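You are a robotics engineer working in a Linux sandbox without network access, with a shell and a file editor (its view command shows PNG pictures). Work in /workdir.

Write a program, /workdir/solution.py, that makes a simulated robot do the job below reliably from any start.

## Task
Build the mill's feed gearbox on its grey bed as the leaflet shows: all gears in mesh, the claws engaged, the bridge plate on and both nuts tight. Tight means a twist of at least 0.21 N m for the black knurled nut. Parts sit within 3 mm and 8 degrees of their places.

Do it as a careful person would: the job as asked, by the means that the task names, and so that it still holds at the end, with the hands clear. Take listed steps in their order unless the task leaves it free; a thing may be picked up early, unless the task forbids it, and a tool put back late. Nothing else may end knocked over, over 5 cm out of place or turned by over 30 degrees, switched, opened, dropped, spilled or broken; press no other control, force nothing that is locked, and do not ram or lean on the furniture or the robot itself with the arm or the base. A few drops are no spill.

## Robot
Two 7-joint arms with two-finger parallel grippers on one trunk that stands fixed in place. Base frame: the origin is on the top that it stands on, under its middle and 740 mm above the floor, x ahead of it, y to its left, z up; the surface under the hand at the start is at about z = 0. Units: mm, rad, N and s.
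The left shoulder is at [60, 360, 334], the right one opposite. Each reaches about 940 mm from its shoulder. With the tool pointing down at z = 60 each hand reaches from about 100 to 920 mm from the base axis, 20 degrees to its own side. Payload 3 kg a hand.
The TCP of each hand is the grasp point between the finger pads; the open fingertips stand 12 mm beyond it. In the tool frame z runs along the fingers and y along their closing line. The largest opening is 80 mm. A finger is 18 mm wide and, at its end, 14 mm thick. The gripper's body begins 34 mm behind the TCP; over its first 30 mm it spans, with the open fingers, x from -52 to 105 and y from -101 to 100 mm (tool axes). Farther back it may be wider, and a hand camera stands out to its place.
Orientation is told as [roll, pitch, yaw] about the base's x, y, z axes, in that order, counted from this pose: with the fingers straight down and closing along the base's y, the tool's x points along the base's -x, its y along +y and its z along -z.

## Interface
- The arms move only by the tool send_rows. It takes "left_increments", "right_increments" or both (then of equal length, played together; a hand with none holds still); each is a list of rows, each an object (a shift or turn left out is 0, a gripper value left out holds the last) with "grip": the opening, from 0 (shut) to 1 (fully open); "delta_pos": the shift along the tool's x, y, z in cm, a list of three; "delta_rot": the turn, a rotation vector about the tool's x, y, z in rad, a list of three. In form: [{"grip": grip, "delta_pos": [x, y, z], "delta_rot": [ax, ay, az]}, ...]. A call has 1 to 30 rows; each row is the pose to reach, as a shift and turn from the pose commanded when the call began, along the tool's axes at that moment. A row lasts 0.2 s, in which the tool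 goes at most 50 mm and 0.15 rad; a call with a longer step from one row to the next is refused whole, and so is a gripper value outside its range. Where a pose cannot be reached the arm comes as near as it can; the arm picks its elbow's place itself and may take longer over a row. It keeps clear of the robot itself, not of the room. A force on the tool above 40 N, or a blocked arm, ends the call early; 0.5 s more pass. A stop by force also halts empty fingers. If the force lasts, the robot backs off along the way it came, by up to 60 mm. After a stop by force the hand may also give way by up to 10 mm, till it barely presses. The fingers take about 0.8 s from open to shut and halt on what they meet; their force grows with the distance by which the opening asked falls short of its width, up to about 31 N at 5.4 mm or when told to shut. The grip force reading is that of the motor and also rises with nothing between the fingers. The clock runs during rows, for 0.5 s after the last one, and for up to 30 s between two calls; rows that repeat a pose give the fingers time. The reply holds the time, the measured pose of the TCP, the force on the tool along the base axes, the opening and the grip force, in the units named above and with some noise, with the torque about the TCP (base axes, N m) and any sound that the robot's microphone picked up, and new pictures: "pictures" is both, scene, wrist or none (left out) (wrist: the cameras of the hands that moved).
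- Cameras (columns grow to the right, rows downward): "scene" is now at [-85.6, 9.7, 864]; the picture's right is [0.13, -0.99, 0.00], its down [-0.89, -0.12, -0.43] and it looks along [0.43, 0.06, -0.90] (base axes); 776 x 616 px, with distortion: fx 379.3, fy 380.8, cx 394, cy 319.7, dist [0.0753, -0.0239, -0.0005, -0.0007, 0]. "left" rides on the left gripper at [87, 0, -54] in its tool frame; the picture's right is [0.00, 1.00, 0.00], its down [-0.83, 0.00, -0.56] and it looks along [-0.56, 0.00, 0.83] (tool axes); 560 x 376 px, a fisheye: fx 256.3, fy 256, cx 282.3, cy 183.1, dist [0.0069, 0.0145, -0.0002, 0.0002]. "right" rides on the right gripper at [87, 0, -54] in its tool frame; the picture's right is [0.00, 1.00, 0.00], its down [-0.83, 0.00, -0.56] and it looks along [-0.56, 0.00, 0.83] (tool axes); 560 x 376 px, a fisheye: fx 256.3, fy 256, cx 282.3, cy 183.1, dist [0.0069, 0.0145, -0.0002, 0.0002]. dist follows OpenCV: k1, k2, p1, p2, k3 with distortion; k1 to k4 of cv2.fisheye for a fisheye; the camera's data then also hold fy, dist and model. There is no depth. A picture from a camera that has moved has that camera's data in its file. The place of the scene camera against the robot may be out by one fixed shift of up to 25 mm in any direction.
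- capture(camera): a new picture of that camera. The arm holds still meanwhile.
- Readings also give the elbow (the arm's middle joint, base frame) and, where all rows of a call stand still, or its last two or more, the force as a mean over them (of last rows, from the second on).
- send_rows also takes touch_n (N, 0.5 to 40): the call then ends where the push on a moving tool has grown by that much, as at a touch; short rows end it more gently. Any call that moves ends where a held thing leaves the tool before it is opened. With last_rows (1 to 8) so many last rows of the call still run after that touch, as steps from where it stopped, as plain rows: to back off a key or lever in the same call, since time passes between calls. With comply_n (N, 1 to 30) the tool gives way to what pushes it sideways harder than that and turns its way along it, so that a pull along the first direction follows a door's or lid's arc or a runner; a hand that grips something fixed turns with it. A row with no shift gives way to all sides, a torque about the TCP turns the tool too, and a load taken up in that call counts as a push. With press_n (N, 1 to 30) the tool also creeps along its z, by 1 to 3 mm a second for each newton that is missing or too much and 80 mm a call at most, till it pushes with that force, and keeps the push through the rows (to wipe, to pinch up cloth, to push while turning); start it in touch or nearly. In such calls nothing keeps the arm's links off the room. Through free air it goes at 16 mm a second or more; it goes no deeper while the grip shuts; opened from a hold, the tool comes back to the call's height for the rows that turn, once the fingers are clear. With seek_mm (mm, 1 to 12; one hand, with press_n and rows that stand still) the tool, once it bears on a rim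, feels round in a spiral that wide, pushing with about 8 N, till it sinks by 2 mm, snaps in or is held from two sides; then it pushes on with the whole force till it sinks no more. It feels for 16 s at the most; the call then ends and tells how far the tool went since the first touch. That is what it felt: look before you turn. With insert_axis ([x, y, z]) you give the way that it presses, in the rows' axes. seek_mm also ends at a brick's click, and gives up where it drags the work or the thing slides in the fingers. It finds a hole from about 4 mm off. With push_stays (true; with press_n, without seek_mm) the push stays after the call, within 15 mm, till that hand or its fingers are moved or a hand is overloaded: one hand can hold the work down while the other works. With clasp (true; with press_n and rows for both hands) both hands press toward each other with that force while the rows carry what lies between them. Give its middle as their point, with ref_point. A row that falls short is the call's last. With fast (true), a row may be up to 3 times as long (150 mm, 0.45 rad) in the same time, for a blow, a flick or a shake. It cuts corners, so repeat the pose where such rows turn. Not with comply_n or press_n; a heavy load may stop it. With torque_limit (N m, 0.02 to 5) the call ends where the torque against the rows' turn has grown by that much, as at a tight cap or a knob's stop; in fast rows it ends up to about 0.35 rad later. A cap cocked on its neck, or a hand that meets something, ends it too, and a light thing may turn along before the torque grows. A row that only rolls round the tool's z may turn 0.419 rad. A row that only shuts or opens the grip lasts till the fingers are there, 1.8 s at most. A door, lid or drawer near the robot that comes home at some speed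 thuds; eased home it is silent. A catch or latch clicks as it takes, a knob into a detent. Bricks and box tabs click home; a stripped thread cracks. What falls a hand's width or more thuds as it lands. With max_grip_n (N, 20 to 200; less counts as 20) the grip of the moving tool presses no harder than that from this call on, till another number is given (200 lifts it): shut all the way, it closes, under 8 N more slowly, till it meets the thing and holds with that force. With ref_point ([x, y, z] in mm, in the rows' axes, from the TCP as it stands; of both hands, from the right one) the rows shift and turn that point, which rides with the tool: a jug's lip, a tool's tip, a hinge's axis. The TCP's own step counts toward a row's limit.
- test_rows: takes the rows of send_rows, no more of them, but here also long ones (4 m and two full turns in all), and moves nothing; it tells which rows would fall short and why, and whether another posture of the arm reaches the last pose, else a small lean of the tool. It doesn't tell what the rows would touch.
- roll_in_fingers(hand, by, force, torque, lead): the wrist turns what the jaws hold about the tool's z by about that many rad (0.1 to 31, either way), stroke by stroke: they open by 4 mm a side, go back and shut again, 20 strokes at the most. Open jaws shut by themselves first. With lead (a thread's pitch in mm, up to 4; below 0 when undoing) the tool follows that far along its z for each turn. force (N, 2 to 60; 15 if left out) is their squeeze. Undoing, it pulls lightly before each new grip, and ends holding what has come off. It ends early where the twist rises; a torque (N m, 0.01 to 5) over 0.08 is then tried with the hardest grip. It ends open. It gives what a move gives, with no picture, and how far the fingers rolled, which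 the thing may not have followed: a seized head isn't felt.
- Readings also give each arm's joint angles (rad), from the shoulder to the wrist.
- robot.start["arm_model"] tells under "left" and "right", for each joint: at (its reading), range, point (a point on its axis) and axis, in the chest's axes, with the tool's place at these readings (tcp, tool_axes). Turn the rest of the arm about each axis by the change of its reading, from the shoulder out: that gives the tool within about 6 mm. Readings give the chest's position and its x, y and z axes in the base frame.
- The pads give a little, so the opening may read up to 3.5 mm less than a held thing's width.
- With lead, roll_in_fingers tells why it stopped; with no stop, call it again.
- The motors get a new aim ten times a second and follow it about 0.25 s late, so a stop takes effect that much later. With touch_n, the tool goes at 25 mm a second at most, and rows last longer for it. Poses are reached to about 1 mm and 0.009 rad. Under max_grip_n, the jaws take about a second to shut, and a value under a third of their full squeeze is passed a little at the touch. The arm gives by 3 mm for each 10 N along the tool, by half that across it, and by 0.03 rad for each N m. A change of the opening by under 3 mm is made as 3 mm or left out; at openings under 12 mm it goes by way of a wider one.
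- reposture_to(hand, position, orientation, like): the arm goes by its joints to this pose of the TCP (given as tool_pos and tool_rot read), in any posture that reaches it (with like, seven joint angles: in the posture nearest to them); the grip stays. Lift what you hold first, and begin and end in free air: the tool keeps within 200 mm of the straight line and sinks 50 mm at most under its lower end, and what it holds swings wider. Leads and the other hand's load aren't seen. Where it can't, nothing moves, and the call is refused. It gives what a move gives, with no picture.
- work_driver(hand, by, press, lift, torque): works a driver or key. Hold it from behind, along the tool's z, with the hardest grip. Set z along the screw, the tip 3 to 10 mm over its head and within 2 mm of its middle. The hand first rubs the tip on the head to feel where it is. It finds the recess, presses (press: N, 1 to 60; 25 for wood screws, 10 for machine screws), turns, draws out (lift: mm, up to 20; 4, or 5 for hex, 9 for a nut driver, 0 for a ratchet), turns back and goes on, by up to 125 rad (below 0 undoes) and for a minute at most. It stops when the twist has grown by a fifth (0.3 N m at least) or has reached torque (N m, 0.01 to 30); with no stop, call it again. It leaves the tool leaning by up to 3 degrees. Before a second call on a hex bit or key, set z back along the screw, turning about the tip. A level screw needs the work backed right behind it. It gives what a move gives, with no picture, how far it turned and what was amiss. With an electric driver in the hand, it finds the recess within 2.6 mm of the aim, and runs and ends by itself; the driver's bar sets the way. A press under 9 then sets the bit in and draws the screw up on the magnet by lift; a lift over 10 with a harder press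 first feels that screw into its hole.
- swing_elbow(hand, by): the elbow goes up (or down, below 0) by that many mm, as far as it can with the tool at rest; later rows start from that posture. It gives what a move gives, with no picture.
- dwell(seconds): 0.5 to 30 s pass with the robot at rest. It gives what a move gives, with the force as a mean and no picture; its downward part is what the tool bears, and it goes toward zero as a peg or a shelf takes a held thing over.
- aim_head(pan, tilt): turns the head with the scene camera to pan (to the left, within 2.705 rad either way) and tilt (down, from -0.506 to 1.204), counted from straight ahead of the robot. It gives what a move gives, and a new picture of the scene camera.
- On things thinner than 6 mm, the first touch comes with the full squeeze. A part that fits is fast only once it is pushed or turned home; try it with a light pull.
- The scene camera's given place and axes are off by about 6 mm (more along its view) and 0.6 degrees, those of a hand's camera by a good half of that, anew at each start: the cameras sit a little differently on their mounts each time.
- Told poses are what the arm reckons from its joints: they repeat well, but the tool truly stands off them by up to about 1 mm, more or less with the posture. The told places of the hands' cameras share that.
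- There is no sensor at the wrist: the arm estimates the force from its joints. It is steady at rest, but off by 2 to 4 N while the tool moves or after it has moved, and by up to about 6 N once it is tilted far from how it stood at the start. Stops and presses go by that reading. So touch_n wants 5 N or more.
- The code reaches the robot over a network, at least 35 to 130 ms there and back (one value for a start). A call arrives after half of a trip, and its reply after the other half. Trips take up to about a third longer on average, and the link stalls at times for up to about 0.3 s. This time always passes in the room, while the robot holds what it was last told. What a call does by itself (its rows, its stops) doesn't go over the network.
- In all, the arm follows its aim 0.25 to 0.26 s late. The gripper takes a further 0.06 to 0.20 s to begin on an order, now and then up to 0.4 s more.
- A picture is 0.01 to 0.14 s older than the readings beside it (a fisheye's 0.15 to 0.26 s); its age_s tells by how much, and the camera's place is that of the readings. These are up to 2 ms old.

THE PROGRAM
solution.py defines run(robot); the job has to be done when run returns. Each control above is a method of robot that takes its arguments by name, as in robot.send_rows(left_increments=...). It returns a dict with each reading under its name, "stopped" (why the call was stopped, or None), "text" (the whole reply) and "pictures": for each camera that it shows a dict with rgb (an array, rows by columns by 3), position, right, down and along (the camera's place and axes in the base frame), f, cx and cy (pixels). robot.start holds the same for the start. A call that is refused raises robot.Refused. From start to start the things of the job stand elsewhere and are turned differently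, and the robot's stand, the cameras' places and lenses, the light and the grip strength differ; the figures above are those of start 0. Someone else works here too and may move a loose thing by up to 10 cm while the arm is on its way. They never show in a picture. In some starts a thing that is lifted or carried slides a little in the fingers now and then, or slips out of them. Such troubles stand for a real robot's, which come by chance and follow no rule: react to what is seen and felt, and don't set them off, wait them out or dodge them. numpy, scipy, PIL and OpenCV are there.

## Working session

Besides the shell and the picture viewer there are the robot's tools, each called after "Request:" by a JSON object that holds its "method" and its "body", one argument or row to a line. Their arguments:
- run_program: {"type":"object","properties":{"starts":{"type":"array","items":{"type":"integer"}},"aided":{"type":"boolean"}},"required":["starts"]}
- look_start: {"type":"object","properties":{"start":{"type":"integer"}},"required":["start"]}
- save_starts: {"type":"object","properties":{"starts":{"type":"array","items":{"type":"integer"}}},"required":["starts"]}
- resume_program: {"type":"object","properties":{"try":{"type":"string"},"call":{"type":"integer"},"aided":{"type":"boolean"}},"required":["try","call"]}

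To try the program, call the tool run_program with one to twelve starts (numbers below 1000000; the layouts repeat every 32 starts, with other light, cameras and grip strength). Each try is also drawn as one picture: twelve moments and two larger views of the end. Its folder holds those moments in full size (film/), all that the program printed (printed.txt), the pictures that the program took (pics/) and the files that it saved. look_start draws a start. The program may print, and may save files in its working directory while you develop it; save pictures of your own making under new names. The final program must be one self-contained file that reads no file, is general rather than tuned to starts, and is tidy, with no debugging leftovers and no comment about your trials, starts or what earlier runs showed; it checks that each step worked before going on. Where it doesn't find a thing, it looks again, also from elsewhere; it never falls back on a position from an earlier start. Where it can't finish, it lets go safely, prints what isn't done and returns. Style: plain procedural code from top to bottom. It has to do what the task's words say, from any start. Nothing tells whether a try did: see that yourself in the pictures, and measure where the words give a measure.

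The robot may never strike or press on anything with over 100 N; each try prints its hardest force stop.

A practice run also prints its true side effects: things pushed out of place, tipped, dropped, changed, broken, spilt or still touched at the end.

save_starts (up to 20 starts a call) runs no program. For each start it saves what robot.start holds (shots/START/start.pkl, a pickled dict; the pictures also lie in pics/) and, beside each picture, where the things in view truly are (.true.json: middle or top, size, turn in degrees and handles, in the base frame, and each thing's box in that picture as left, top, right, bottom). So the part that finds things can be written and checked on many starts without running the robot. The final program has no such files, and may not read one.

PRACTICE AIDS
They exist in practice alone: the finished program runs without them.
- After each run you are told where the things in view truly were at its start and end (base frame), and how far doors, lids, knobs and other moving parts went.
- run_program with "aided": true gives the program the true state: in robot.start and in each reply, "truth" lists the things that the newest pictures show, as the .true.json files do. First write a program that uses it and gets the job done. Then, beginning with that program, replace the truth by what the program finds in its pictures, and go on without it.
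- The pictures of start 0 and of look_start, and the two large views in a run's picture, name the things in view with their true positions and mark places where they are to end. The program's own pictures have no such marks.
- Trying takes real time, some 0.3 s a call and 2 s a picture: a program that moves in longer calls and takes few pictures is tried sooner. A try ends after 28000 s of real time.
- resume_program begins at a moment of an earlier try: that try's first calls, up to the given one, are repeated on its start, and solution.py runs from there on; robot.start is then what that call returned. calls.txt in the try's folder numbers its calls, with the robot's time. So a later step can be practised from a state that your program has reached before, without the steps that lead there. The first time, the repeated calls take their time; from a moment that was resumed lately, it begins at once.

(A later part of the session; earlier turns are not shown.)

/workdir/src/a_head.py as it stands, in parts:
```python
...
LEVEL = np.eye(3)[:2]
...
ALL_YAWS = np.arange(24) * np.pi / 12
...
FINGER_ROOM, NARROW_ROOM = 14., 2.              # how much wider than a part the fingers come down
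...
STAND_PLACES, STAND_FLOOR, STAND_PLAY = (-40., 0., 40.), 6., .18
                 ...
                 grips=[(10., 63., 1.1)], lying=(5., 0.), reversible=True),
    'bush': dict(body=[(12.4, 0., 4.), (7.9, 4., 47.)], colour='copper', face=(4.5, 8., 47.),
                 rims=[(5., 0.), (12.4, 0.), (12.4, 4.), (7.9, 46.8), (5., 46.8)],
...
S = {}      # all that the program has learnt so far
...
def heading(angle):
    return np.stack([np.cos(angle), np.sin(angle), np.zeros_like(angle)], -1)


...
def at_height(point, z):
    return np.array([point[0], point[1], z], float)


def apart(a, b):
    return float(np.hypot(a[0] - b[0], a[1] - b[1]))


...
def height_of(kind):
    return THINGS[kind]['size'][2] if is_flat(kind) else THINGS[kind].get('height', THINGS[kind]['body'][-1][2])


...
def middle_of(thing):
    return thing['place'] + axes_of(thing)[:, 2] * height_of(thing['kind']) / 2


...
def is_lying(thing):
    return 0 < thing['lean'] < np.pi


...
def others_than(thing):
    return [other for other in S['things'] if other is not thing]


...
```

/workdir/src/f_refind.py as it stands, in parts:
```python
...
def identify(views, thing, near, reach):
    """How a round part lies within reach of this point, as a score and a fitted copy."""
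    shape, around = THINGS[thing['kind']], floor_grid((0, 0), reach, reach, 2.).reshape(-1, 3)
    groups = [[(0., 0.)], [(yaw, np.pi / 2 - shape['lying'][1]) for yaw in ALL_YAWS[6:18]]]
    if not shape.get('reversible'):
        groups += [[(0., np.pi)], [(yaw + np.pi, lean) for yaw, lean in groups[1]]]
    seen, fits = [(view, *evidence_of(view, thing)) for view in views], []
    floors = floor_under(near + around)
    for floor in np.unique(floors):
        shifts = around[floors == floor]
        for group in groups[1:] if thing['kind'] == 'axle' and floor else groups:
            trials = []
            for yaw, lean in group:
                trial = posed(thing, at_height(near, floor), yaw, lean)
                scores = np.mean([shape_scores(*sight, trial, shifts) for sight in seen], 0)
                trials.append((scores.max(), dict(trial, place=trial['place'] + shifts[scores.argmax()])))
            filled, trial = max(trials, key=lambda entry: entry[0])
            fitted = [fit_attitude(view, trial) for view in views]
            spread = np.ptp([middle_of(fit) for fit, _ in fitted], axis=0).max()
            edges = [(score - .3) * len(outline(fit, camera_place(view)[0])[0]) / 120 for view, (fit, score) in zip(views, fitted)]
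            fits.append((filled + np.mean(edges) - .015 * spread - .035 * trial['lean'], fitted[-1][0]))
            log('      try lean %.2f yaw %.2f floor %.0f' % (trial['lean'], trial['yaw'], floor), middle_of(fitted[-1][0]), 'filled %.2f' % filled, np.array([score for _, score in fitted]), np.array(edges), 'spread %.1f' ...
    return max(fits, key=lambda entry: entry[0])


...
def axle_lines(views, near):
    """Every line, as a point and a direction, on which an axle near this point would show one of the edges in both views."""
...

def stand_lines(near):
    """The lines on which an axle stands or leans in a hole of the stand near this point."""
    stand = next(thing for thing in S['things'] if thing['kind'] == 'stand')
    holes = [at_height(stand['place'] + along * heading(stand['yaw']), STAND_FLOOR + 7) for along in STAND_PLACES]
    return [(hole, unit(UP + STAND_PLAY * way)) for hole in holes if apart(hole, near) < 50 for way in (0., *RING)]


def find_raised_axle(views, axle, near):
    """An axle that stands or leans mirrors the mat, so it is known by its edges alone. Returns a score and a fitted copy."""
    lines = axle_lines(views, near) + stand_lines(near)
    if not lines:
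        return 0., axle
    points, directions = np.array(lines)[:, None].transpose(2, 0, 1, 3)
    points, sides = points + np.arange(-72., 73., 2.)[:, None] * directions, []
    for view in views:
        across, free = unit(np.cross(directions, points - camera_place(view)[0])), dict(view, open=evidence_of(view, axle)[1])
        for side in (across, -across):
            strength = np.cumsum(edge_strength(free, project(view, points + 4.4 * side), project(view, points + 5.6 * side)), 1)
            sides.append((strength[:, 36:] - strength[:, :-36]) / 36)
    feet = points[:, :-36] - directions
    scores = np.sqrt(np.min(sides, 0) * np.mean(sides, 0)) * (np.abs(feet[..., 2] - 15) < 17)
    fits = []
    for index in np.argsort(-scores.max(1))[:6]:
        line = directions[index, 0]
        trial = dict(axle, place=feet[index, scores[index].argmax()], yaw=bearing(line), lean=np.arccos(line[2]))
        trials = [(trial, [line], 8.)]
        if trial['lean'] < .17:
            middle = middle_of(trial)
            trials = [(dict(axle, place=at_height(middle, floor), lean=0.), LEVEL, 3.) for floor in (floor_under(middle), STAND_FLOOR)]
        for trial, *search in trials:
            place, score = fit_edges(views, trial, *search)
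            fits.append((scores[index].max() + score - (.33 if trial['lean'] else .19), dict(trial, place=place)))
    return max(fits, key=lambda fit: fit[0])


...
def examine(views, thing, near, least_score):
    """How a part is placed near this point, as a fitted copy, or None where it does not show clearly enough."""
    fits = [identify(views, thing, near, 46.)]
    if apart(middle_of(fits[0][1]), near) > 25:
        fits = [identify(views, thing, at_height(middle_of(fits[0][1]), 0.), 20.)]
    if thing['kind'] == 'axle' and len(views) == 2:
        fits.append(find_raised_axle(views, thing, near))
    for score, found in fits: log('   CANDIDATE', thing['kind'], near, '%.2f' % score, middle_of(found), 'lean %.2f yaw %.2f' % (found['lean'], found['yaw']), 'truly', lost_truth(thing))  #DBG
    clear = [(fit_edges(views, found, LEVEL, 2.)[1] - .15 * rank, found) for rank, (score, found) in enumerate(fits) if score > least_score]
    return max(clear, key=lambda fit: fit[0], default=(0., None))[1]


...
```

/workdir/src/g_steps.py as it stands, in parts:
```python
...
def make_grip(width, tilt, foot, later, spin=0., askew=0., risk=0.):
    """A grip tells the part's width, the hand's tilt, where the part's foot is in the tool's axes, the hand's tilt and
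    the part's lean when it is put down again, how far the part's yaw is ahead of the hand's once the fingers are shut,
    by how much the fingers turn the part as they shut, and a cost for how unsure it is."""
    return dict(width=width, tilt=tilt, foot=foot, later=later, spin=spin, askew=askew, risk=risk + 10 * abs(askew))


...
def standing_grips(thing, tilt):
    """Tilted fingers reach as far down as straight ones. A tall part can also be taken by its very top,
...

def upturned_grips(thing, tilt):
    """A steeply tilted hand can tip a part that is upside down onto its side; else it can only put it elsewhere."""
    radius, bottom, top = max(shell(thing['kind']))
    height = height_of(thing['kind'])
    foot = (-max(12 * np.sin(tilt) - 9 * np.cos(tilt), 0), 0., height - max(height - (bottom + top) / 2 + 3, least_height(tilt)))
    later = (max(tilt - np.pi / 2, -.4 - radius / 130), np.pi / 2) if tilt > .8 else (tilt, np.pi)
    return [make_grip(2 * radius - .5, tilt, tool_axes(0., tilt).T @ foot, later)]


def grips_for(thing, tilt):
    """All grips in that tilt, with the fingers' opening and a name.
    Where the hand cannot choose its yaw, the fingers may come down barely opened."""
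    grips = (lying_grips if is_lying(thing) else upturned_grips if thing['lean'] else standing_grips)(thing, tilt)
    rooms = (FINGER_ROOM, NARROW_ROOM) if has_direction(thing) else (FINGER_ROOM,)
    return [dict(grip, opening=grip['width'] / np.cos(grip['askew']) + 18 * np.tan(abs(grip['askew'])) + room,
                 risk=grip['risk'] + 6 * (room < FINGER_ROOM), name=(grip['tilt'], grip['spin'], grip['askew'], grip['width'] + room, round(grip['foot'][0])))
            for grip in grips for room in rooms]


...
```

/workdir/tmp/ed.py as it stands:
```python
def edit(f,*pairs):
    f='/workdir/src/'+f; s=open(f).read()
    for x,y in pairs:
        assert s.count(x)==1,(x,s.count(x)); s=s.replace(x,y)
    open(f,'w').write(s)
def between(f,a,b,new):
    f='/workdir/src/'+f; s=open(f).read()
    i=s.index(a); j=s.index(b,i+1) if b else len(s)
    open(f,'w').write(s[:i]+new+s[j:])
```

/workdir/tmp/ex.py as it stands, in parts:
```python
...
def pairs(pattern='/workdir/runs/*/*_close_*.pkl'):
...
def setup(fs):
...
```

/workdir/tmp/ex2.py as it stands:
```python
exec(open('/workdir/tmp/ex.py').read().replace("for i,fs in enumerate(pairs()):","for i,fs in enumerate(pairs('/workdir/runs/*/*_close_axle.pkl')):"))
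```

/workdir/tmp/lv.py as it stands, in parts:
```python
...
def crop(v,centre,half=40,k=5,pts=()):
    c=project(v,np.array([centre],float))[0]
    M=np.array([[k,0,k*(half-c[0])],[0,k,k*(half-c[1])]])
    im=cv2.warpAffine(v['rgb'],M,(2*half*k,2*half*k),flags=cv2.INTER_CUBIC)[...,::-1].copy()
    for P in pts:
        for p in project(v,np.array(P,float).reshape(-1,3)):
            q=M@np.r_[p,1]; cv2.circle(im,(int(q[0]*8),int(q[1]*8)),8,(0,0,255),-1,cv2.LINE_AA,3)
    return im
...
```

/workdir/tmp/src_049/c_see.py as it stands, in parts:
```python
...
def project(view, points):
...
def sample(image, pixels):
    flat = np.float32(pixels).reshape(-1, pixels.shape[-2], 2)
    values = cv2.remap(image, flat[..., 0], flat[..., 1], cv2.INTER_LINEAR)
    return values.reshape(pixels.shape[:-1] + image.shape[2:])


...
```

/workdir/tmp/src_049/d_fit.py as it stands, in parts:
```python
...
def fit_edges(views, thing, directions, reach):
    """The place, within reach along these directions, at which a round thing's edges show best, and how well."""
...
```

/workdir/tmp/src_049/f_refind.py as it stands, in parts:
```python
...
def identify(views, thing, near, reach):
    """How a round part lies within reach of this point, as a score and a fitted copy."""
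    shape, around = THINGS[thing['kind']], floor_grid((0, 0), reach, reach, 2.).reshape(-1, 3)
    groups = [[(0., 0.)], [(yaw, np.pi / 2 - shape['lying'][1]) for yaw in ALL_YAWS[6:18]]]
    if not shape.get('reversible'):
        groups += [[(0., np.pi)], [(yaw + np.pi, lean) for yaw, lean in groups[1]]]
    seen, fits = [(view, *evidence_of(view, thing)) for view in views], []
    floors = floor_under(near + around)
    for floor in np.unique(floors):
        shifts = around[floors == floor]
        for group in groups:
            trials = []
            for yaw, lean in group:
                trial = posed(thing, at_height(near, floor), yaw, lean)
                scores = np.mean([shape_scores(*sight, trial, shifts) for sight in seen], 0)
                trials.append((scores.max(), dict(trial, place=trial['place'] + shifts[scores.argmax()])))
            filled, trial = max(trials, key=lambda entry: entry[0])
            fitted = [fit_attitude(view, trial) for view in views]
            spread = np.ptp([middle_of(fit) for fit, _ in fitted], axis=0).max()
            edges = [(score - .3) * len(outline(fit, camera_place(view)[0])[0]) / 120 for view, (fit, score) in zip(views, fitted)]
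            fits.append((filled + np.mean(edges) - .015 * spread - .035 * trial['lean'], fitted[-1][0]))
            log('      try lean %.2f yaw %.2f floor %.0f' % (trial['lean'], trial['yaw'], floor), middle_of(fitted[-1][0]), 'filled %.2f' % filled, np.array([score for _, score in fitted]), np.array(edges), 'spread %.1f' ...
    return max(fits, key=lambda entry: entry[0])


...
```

```bash
cd /workdir; cat src/d_fit.py; cat tmp/lv.py; cat > tmp/a3.py <<'EOF'
exec(open('/workdir/tmp/ex.py').read().split("if __name__")[0])
rows=[]
for run,n in (('045_start129',36),('040_start101',36),('039_start79',32),('049_start135',36)):
    fs=['/workdir/runs/%s/v%03d_close_axle.pkl'%(run,k) for k in (n,n+1)]
    views,thing,near,t=setup(fs); print(run,t,near,[(o['kind'],o['place'].round(),round(o['yaw'],2)) for o in S['things'] if o['kind'] in ('stand','axle')])
    rows.append(np.hstack([crop(v,t['centre'],80,3) for v in views]))
cv2.imwrite('/workdir/tmp/m.png',np.vstack([np.hstack(rows[:2]),np.hstack(rows[2:])]))
EOF
python3 tmp/a3.py
```

```text
# ---------------------------------------------------------------- measuring things by their edges

def best_place(score, centre, directions, reach, steps=(1., .3, .1)):
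    """Searches along these directions, from coarse to fine, for the place with the highest score."""
    for step in steps:
        count = np.ceil(reach / step)
        offsets = np.stack(np.meshgrid(*[np.arange(-count, count + 1) * step] * len(directions)), -1)
        places = centre + offsets.reshape(-1, len(directions)) @ np.array(directions)
        scores = score(places)
        centre, reach = places[scores.argmax()], step
    return centre, float(scores.max())


def change_between(view, before, after):
    """The change of colour from one set of pixels to another, zero where they are hidden."""
    change = sample(view['colours'], after) - sample(view['colours'], before)
    return change * (sample(view['open'], before) * sample(view['open'], after) > .99)[..., None]


def edge_strength(view, before, after):
    return np.tanh(np.linalg.norm(change_between(view, before, after) * np.float32([1., 1.5, 1.5]), axis=-1) / .3)


def find_hole(view, near, radius, reach):
    """The middle of a dark round hole in a level face, and its contrast."""
    pixel_size = np.linalg.norm(near - camera_place(view)[0]) / view['focal'][0]
    for margin in (.4 * radius, pixel_size):
        def darkness(places):
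            inside, outside = (project(view, places[:, None] + r * RING) for r in (radius - margin, radius + margin))
            return change_between(view, inside, outside)[..., 0].mean(1)
        near, contrast = best_place(darkness, near, LEVEL, reach)
        reach = 1.
    return near, contrast


def outline(thing, eye):
    """Points on those edges of a round thing that show from the eye, counted from its foot, and the edges' directions."""
    shape, axes = THINGS[thing['kind']], axes_of(thing)
    eye = (eye - thing['place']) @ axes
    points = [radius * RING + z * UP for radius, z in shape['rims']]
    directions = [np.cross(UP, RING)] * len(points)
    for radius, bottom, top in shape['body']:
        heights = np.arange(bottom + 3, top - 2, 3.)[:, None] * UP
        for side in (-1, 1):
            points.append(heights + radius * heading(bearing(eye) + side * np.arccos(radius / max(np.hypot(*eye[:2]), radius))))
            directions.append(np.tile(UP, (len(heights), 1)))
    points, directions = np.vstack(points), np.vstack(directions)
    rays = points[:, None] + np.arange(2., 60., 1.5)[:, None] * eye / np.linalg.norm(eye)
    off_axis, along = np.hypot(rays[..., 0], rays[..., 1]), rays[..., 2]
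    hidden = np.any([(off_axis < radius - .5) & (along > bottom + .5) & (along < top - 1) for radius, bottom, top in shape['body']], (0, 2))
    return points[~hidden] @ axes.T, directions[~hidden] @ axes.T


def fit_edges(views, thing, directions, reach):
    """The place, within reach along these directions, at which a round thing's edges show best, and how well."""
    outlines = []
    for view in views:
        points, along = outline(thing, camera_place(view)[0])
        along = project(view, thing['place'] + points + along) - project(view, thing['place'] + points)
        outlines.append((view, points, along[:, ::-1] * (1, -1) / (np.linalg.norm(along, axis=1, keepdims=True) + 1e-9)))

    def sharpness(places):
        scores = []
        for view, points, across in outlines:
            pixels = project(view, places[:, None] + points)
            scores.append(edge_strength(view, pixels - across, pixels + across).mean(1))
        return np.min(scores, 0)
    return best_place(sharpness, thing['place'], directions, reach)


def fit_plate(view, plate):
    """Measures the plate's place, and which way round it lies, by its holes. Tells whether enough of them showed."""
    holes = [(along - BED_MIDDLE, HOLE_RADIUS) for along in AXLE_PLACES] + [(along - BED_MIDDLE, 4.3) for along in STUD_PLACES]
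    top = plate['place'] + height_of('plate') * UP
    for yaw in (plate['yaw'], plate['yaw'] + np.pi):
        found = [(along, *find_hole(view, top + along * heading(yaw), radius, 6.)) for along, radius in holes]
        found = [(along, *place) for along, place, contrast in found if contrast > .3]
        if len(found) >= 3:
            alongs, places = np.array(found)[:, :1], np.array(found)[:, 1:]
            line = heading(bearing(((alongs - alongs.mean()) * places).sum(0)))
            middles = places - alongs * line
            log('   plate holes', alongs.ravel(), np.ptp(middles, axis=0))  #DBG
            if np.ptp(middles, axis=0).max() < 2.5:
                plate.update(place=at_height(np.median(middles, 0), plate['place'][2]), yaw=bearing(line))
                return True
    return False


import sys,glob,pickle
exec(open('/workdir/solution.py').read())
def lv(f, mount=None):
    d=pickle.load(open(f,'rb')); h=d['hand']
    S.setdefault('mat',{}); S.setdefault('mount',{}); S.setdefault('bed',{})
    S['reading']=d['r']; S['mount'][h]=d['mount'] if mount is None else mount; S['bed'][h]=d['bed']
    v=make_view(h,d['pic'],*d['pose']); v['rgb']=d['pic']['rgb']; v['d']=d
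    return v
def crop(v,centre,half=40,k=5,pts=()):
    c=project(v,np.array([centre],float))[0]
    M=np.array([[k,0,k*(half-c[0])],[0,k,k*(half-c[1])]])
    im=cv2.warpAffine(v['rgb'],M,(2*half*k,2*half*k),flags=cv2.INTER_CUBIC)[...,::-1].copy()
    for P in pts:
        for p in project(v,np.array(P,float).reshape(-1,3)):
            q=M@np.r_[p,1]; cv2.circle(im,(int(q[0]*8),int(q[1]*8)),8,(0,0,255),-1,cv2.LINE_AA,3)
    return im
def grid_out(ims,n,f='/workdir/tmp/m.png'):
    ims=list(ims)
    while len(ims)%n: ims.append(ims[0]*0)
    cv2.imwrite(f,np.vstack([np.hstack(ims[i:i+n]) for i in range(0,len(ims),n)]))
045_start129 {'name': 'steel axle', 'centre': [168.0, 245.0, 44.0], 'size': [10.0, 10.0, 76.0], 'yaw': -91.0, 'tilt': 0, 'foot_top_z': [6.0, 82.0]} [168.83 243.51   0.  ] [('stand', array([168., 204.,   0.]), np.float64(1.55)), ('axle', array([267.,  10.,   5.]), np.float64(1.57)), ('axle', array([267., -43.,   5.]), np.float64(1.57)), ('axle', array([169., 244.,   6.]), 0.0)]
040_start101 {'name': 'steel axle', 'centre': [278.0, 203.0, 44.0], 'size': [10.0, 10.0, 76.0], 'yaw': -129.0, 'tilt': 7, 'foot_top_z': [5.0, 83.0]} [275.17 203.66   0.  ] [('stand', array([276., 202.,   0.]), np.float64(1.15)), ('axle', array([267.,  10.,   5.]), np.float64(1.57)), ('axle', array([275., 204.,   0.]), 0.0), ('axle', array([292., 238.,   6.]), 0.0)]
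039_start79 {'name': 'steel axle', 'centre': [235.0, 217.0, 44.0], 'size': [10.0, 10.0, 76.0], 'yaw': -91.0, 'tilt': 8, 'foot_top_z': [5.0, 83.0]} [231.4  214.97   0.  ] [('stand', array([236., 253.,   0.]), np.float64(1.45)), ('axle', array([231., 215.,   0.]), 0.0), ('axle', array([236., 253.,   6.]), 0.0), ('axle', array([241., 293.,   6.]), 0.0)]
049_start135 {'name': 'steel axle', 'centre': [60.0, 216.0, 44.0], 'size': [10.0, 10.0, 76.0], 'yaw': -55.0, 'tilt': 10, 'foot_top_z': [5.0, 83.0]} [ 55.35 217.37   0.  ] [('stand', array([ 74., 181.,   0.]), np.float64(2.0)), ('axle', array([217.,  60.,   5.]), np.float64(1.57)), ('axle', array([217.,   7.,   5.]), np.float64(1.57)), ('axle', array([ 55., 217.,   0.]), 0.0)]
```

View /workdir/tmp/m.png

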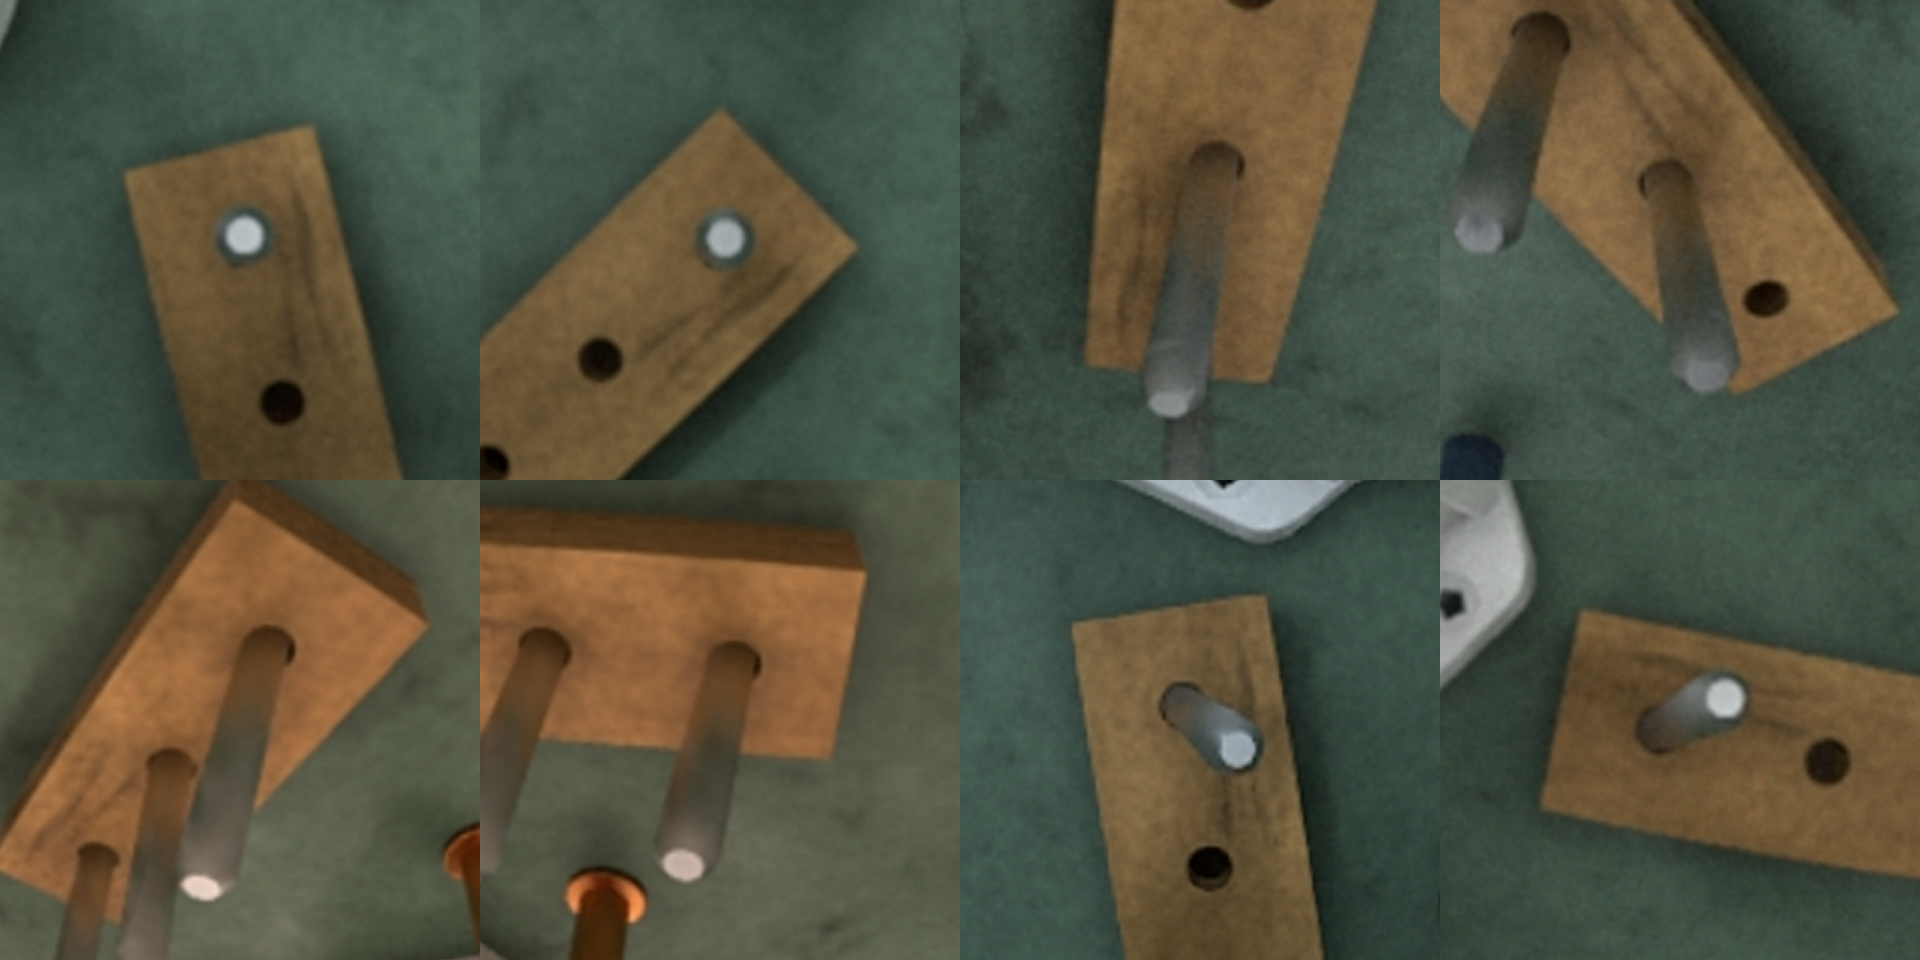

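```bash
cd /workdir; cat > tmp/e1.py <<'EOF'
exec(open('/workdir/tmp/ed.py').read())
between('f_refind.py','def stand_lines','def find_raised_axle','''def find_axle_in_stand(views, axle, near):
    """Fits an axle that stands or leans in the stand's hole nearest to this point. Returns a score and a fitted copy."""
    stand = next(thing for thing in S['things'] if thing['kind'] == 'stand')
    holes = [at_height(stand['place'] + along * heading(stand['yaw']), STAND_FLOOR) for along in STAND_PLACES]
    hole, fits = min(holes, key=lambda hole: apart(hole, near)), [(0., axle)]
    if apart(hole, near) > 30 or any(np.linalg.norm(other['place'] - hole) < 10 for other in others_than(axle) if other['kind'] == 'axle'):
        return fits[0]
    for lean, yaw in [(0., 0.)] + [(lean, yaw) for lean in np.linspace(.07, STAND_PLAY, 4) for yaw in ALL_YAWS]:
        trial = dict(axle, place=hole, yaw=yaw, lean=lean)
        trial['place'], score = fit_edges(views, trial, LEVEL, 3.)
        top = 2 * middle_of(trial) - trial['place']
        if all(sample(view['colours'], project(view, top[None]))[0, 0] > 0 for view in views):
            fits.append((score + .04 * (not lean), trial))
    return max(fits, key=lambda fit: fit[0])


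''')
edit('f_refind.py',
("""    lines = axle_lines(views, near) + stand_lines(near)
""","""    lines = axle_lines(views, near)
"""),
("""        fits.append(find_raised_axle(views, thing, near))
""","""        fits += [find_raised_axle(views, thing, near), find_axle_in_stand(views, thing, near)]
"""))
EOF
python3 tmp/e1.py; python3 build.py dbg; cat > tmp/a4.py <<'EOF'
exec(open('/workdir/tmp/ex.py').read().split("if __name__")[0])
for i,fs in enumerate(pairs('/workdir/runs/*/*_close_axle.pkl')):
    if len(fs)<2: continue
    try: views,thing,near,t=setup(fs)
    except Exception as e: continue
    t0=time.time()
    s,f=find_axle_in_stand(views,thing,near)
    if s or (t and t['centre'][2]==44 and apart(t['centre'],near)<50): print(i,fs[0][14:-15],'%.2f'%s,'lean %.1f yaw %.2f'%(np.degrees(f['lean']),f['yaw']),t and (t['tilt'],(middle_of(f)-t['centre']).round(1)),'%.1fs'%(time.time()-t0))
EOF
python3 tmp/a4.py
```

```text
1881 lines
0 034_start73/v032 0.70 lean 6.1 yaw 2.62 (5, array([-0.6, -0.6, -0.2])) 0.5s
6 034_start73/v058 0.00 lean 0.0 yaw 0.00 (5, array([ 1.7, -1.3, -6. ])) 0.0s
9 034_start73/v077 0.00 lean 0.0 yaw 0.00 (5, array([ 1.7, -1.3, -6. ])) 0.0s
10 034_start74/v032 0.66 lean 0.0 yaw 0.00 (0, array([ 0.7, -0.1,  0. ])) 0.5s
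12 034_start74/v038 0.58 lean 0.0 yaw 0.00 (0, array([ 0.5, -0.3,  0. ])) 0.5s
20 035_start75/v034 0.45 lean 6.1 yaw 4.71 (0, array([-13.2,  -1. , -14.2])) 0.5s
30 035_start76/v034 0.26 lean 10.3 yaw 2.36 (0, array([  3.2,  -5. , -14.6])) 0.5s
32 035_start76/v041 0.25 lean 10.3 yaw 2.09 (0, array([  1.6,  -2.9, -14.6])) 0.5s
34 035_start76/v059 0.29 lean 8.2 yaw 1.57 (0, array([ -0.7,  -2.5, -14.4])) 0.5s
37 035_start76/v079 0.27 lean 8.2 yaw 1.83 (0, array([ -0.1,  -3. , -14.4])) 0.5s
44 039_start78/v032 0.75 lean 0.0 yaw 0.00 (0, array([-0. , -0.1,  0. ])) 0.5s
45 039_start79/v032 0.72 lean 8.2 yaw 0.79 (8, array([-1.3,  0.5, -0.4])) 0.5s
46 039_start79/v036 0.25 lean 6.1 yaw 0.52 (90, array([ 84.9, -36.7,  38.8])) 0.5s
48 039_start79/v043 0.36 lean 10.3 yaw 0.26 (0, array([  0.3,   1.2, -14.6])) 0.4s
50 039_start79/v053 0.27 lean 8.2 yaw 5.76 (26, array([  7.8, -12.1,  -4.4])) 0.5s
59 039_start80/v032 0.22 lean 10.3 yaw 1.57 (0, array([ -2.6,  -6.3, -14.6])) 0.5s
60 039_start80/v038 0.42 lean 8.2 yaw 1.57 (90, array([  8.7, -29.1,  18.6])) 0.4s
63 039_start80/v052 0.66 lean 10.3 yaw 3.14 (90, array([ 7.3,  2.4, 18.4])) 0.4s
64 039_start80/v056 0.47 lean 8.2 yaw 1.83 (90, array([10. ,  4.8, 18.6])) 0.4s
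65 039_start80/v062 0.65 lean 10.3 yaw 3.14 (90, array([ 8.1,  1.7, 18.4])) 0.4s
66 039_start80/v066 0.48 lean 6.1 yaw 1.83 (90, array([ 9.9,  5. , 18.8])) 0.4s
67 039_start80/v070 0.64 lean 10.3 yaw 3.14 (90, array([ 8.1,  1.9, 18.4])) 0.3s
68 039_start80/v076 0.66 lean 10.3 yaw 3.14 (90, array([ 7.8,  1.5, 18.4])) 0.4s
69 039_start80/v080 0.50 lean 8.2 yaw 1.83 (90, array([10.4,  5.4, 18.6])) 0.4s
70 039_start80/v086 0.67 lean 10.3 yaw 3.14 (90, array([ 7.8,  2. , 18.4])) 0.4s
71 039_start80/v090 0.58 lean 10.3 yaw 3.40 (90, array([ 9.7,  1.2, 18.4])) 0.4s
72 039_start80/v094 0.43 lean 8.2 yaw 4.19 (90, array([ 9.6, -0.1, 18.6])) 0.4s
74 040_start101/v036 0.59 lean 8.2 yaw 0.00 (7, array([-0.6, -0.1, -0.4])) 0.4s
90 044_start124/v040 0.68 lean 8.2 yaw 3.93 (7, array([ 0.1,  0.5, -0.4])) 0.4s
91 044_start124/v044 0.26 lean 10.3 yaw 1.31 (90, array([-30.1,   3. ,  38.4])) 0.4s
92 045_start129/v036 0.86 lean 4.0 yaw 3.67 (0, array([ 2.8,  1.1, -0.1])) 0.4s
96 045_start129/v059 0.86 lean 4.0 yaw 3.93 (0, array([ 2.5,  1.1, -0.1])) 0.5s
97 049_start135/v036 0.82 lean 6.1 yaw 5.76 (10, array([ 3.3, -1.1, -0.2])) 0.5s
```

```bash
cd /workdir; cat > tmp/e1.py <<'EOF'
exec(open('/workdir/tmp/ed.py').read())
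edit('f_refind.py',
("""        for group in groups[1:] if thing['kind'] == 'axle' and floor else groups:
""","""        for group in groups:
"""),
("""        trial = dict(axle, place=hole, yaw=yaw, lean=lean)
        trial['place'], score = fit_edges(views, trial, LEVEL, 3.)
""","""        trial = dict(axle, place=hole, yaw=yaw, lean=lean)
        trial['place'], score = fit_edges(views, dict(trial, kind='axle in its hole'), LEVEL, 3.)
"""))
edit('a_head.py',("""    'bush': dict(body""","""    'axle in its hole': dict(body=[(5., 14., 76.)], rims=[(6., 14.), (2.9, 76.)]),
    'bush': dict(body"""))
EOF
python3 tmp/e1.py; python3 build.py dbg; cat > tmp/a4.py <<'EOF'
exec(open('/workdir/tmp/ex.py').read().split("if __name__")[0])
for i,fs in enumerate(pairs('/workdir/runs/*/*_close_axle.pkl')):
    if len(fs)<2: continue
    try: views,thing,near,t=setup(fs)
    except Exception as e: continue
    s,f=find_axle_in_stand(views,thing,near)
    if s:
        o=''
        for sc,g in (identify(views,thing,near,46.),find_raised_axle(views,thing,near),(s,f)):
            o+=' | %.2f e%.2f l%4.1f err%5.1f'%(sc,fit_edges(views,g,LEVEL,2.)[1],np.degrees(g['lean']),np.linalg.norm(middle_of(g)-t['centre']) if t else 99)
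        print(i,fs[0][14:-15],t and (t['tilt'],t['centre'][2]),o)
EOF
python3 tmp/a4.py
```

```text
1882 lines
0 034_start73/v032 (5, 44.0)  | 0.23 e0.32 l 0.0 err 16.5 | 0.92 e0.57 l 0.0 err  3.5 | 0.76 e0.70 l 6.1 err  0.8
10 034_start74/v032 (0, 44.0)  | 0.14 e0.27 l 0.0 err 14.8 | 0.76 e0.62 l 0.0 err  0.6 | 0.71 e0.62 l 0.0 err  0.6
12 034_start74/v038 (0, 44.0)  | 0.05 e0.17 l90.0 err 35.9 | 0.71 e0.54 l 0.0 err  0.6 | 0.66 e0.54 l 0.0 err  0.6
20 035_start75/v034 (0, 58.0)  | 0.58 e0.51 l 0.0 err  0.7 | 0.96 e0.51 l 0.0 err  0.5 | 0.52 e0.46 l 6.1 err 19.8
30 035_start76/v034 (0, 58.0)  | 0.47 e0.47 l 0.0 err  0.3 | 0.65 e0.47 l 0.0 err  0.6 | 0.32 e0.26 l10.3 err 16.5
32 035_start76/v041 (0, 58.0)  | 0.47 e0.48 l 0.0 err  0.9 | 0.62 e0.48 l 0.0 err  0.8 | 0.31 e0.24 l10.3 err 16.6
34 035_start76/v059 (0, 58.0)  | 0.40 e0.50 l 0.0 err  0.5 | 0.72 e0.50 l 0.0 err  0.6 | 0.30 e0.26 l10.3 err 16.8
37 035_start76/v079 (0, 58.0)  | 0.38 e0.49 l 0.0 err  0.8 | 0.72 e0.49 l 0.0 err  0.9 | 0.29 e0.28 l 8.2 err 14.7
44 039_start78/v032 (0, 44.0)  | 0.14 e0.30 l 0.0 err 14.4 | 0.93 e0.71 l 0.0 err  0.1 | 0.78 e0.71 l 0.0 err  0.2
45 039_start79/v032 (8, 44.0)  | 0.13 e0.28 l 0.0 err 17.4 | 0.75 e0.46 l 0.0 err  4.9 | 0.75 e0.72 l 8.2 err  1.5
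46 039_start79/v036 (90, 5.0)  | 0.38 e0.48 l90.0 err110.4 | 0.35 e0.36 l14.2 err138.0 | 0.33 e0.21 l10.3 err104.3
48 039_start79/v043 (0, 58.0)  | 0.48 e0.55 l 0.0 err  1.4 | 1.01 e0.55 l 0.0 err  1.3 | 0.39 e0.31 l10.3 err 19.3
50 039_start79/v053 (26, 48.0)  | 0.23 e0.40 l90.0 err 57.2 | 0.71 e0.53 l24.9 err  1.7 | 0.36 e0.27 l 8.2 err 15.4
59 039_start80/v032 (0, 58.0)  | 0.47 e0.54 l 0.0 err  0.9 | 0.86 e0.54 l 0.0 err  0.9 | 0.35 e0.22 l10.3 err 16.3
60 039_start80/v038 (90, 25.0)  | 0.91 e0.79 l90.0 err  1.7 | 0.70 e0.51 l12.8 err 12.4 | 0.47 e0.41 l10.3 err 35.3
63 039_start80/v052 (90, 25.0)  | 0.80 e0.82 l90.0 err  0.5 | 0.15 e0.37 l26.2 err 81.9 | 0.69 e0.67 l10.3 err 19.8
64 039_start80/v056 (90, 25.0)  | 0.81 e0.80 l90.0 err  0.8 | 1.13 e0.78 l79.5 err  2.5 | 0.49 e0.43 l10.3 err 21.4
65 039_start80/v062 (90, 25.0)  | 0.85 e0.82 l90.0 err  0.6 | 0.97 e0.66 l 0.0 err 28.1 | 0.69 e0.72 l 8.2 err 20.4
66 039_start80/v066 (90, 25.0)  | 0.84 e0.82 l90.0 err  0.9 | 1.19 e0.78 l79.2 err  3.5 | 0.51 e0.45 l10.3 err 21.5
67 039_start80/v070 (90, 25.0)  | 0.81 e0.81 l90.0 err  0.7 | 0.28 e0.42 l 9.9 err 59.3 | 0.68 e0.70 l 8.2 err 20.3
68 039_start80/v076 (90, 25.0)  | 0.85 e0.82 l90.0 err  0.7 | 0.28 e0.40 l11.0 err 37.9 | 0.68 e0.60 l10.3 err 19.8
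69 039_start80/v080 (90, 25.0)  | 0.84 e0.82 l90.0 err  0.6 | 0.84 e0.51 l47.0 err 26.4 | 0.52 e0.50 l 8.2 err 22.1
70 039_start80/v086 (90, 25.0)  | 0.82 e0.82 l90.0 err  0.9 | 0.99 e0.67 l 0.0 err 28.3 | 0.70 e0.71 l 8.2 err 19.9
71 039_start80/v090 (90, 25.0)  | 0.87 e0.81 l90.0 err  1.0 | 1.00 e0.76 l78.2 err  1.9 | 0.62 e0.57 l 8.2 err 20.4
72 039_start80/v094 (90, 25.0)  | 0.85 e0.84 l90.0 err  1.0 | 1.12 e0.75 l76.8 err  2.5 | 0.50 e0.45 l 6.1 err 21.4
74 040_start101/v036 (7, 44.0)  | 0.07 e0.35 l90.0 err 55.2 | 0.58 e0.40 l 0.0 err  4.8 | 0.64 e0.60 l 8.2 err  0.7
90 044_start124/v040 (7, 44.0)  | 0.07 e0.19 l 0.0 err 15.5 | 0.66 e0.43 l 0.0 err  4.3 | 0.70 e0.68 l 8.2 err  0.9
91 044_start124/v044 (90, 5.0)  | 0.79 e0.63 l90.0 err  1.0 | 0.64 e0.46 l25.9 err 28.7 | 0.25 e0.24 l 8.2 err 50.3
92 045_start129/v036 (0, 44.0)  | 0.49 e0.72 l 0.0 err 15.0 | 0.27 e0.37 l24.3 err 60.8 | 0.81 e0.65 l 4.0 err  2.4
96 045_start129/v059 (0, 44.0)  | 0.48 e0.75 l 0.0 err 14.8 | 0.02 e0.26 l33.4 err 65.1 | 0.80 e0.86 l 4.0 err  2.3
97 049_start135/v036 (10, 44.0)  | 0.69 e0.70 l 0.0 err 15.4 | 0.33 e0.31 l 0.0 err 33.2 | 0.76 e0.80 l10.3 err  1.0
```

```bash
cd /workdir; cat > tmp/e1.py <<'EOF'
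exec(open('/workdir/tmp/ed.py').read())
edit('f_refind.py',
("""    if thing['kind'] == 'axle' and len(views) == 2:
        fits += [find_raised_axle(views, thing, near), find_axle_in_stand(views, thing, near)]
""","""    if thing['kind'] == 'axle':
        fits += [find_axle_in_stand(views, thing, near), find_raised_axle(views, thing, near)]
"""),
("- .15 * rank, found)","- .15 * (rank == 2), found)"),
("""    lines = axle_lines(views, near)
""","""    lines = axle_lines(views, near) if len(views) == 2 else []
"""))
edit('g_steps.py',
('''    by how much the fingers turn the part as they shut, and a cost for how unsure it is."""
    return dict(width=width, tilt=tilt, foot=foot, later=later, spin=spin, askew=askew, risk=risk + 10 * abs(askew))
''','''    by how much the fingers turn the part as they shut, a cost for how unsure it is, and the span that the open fingers must clear."""
    return dict(width=width, tilt=tilt, foot=foot, later=later, spin=spin, askew=askew, risk=risk + 10 * abs(askew),
                span=width / np.cos(askew) + 18 * np.tan(abs(askew)))
'''),
("""def upturned_grips(""",'''def leaning_grips(thing, tilt):
    """An axle that leans in its hole is taken from any side: the fingers set it straight as far as it leans toward one of them."""
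    grips = []
    for spin in ALL_YAWS[::2]:
        kept, lost = thing['lean'] * np.cos(spin), thing['lean'] * abs(np.sin(spin))
        grips += [dict(grip, tilt=tilt, spin=spin, span=grip['span'] + 2 * lost * height_of('axle'), risk=grip['risk'] + 20 * lost)
                  for grip in standing_grips(thing, tilt - kept)[:1]]
    return grips


def upturned_grips('''),
("""    grips = (lying_grips if is_lying(thing) else upturned_grips if thing['lean'] else standing_grips)(thing, tilt)
""","""    lean = thing['lean']
    maker = standing_grips if not lean else leaning_grips if lean <= STAND_PLAY else lying_grips if is_lying(thing) else upturned_grips
"""),
("""    return [dict(grip, opening=grip['width'] / np.cos(grip['askew']) + 18 * np.tan(abs(grip['askew'])) + room,
                 risk=grip['risk'] + 6 * (room < FINGER_ROOM), name=(grip['tilt'], grip['spin'], grip['askew'], grip['width'] + room, round(grip['foot'][0])))
            for grip in grips for room in rooms]
""","""    return [dict(grip, opening=grip['span'] + room, risk=grip['risk'] + 6 * (room < FINGER_ROOM),
                 name=(grip['tilt'], grip['spin'], grip['askew'], grip['width'] + room, round(grip['foot'][0])))
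            for grip in maker(thing, tilt) for room in rooms]
"""))
EOF
python3 tmp/e1.py; python3 build.py dbg; (python3 tmp/ex2.py 0 2 > tmp/o0.txt 2>&1 &) ; python3 tmp/ex2.py 1 2 > tmp/o1.txt 2>&1; sleep 15; cat tmp/o0.txt tmp/o1.txt | grep -v "lvl 2"
```

```text
1894 lines
6 034_start73/v058 axle 2 lvl 1 d  40 lean 0 5 err [-3.1  1.1  0. ] [202. 206.  44.]
8 034_start73/v075 axle 2 lvl 1 d  62 lean 0 5 err [-3.   1.8  0. ] [202. 207.  44.]
92 045_start129/v036 axle 2 lvl 1 d   2 lean 4 0 err [ 2.2  1.1 -0.1] [170. 246.  44.]
96 045_start129/v059 axle 2 lvl 1 d   2 lean 4 0 err [ 2.1  1.1 -0.1] [170. 246.  44.]
ok 38 time 1.6393820071706966 3.2755861282348633
5 034_start73/v056 axle 2 lvl 1 d  62 lean 0 5 err [-3.6  1.9  0. ] [201. 207.  44.]
9 034_start73/v077 axle 2 lvl 1 d  40 lean 0 5 err [-3.2  1.4  0. ] [202. 206.  44.]
ok 37 time 1.5263526585637306 2.7390377521514893
```

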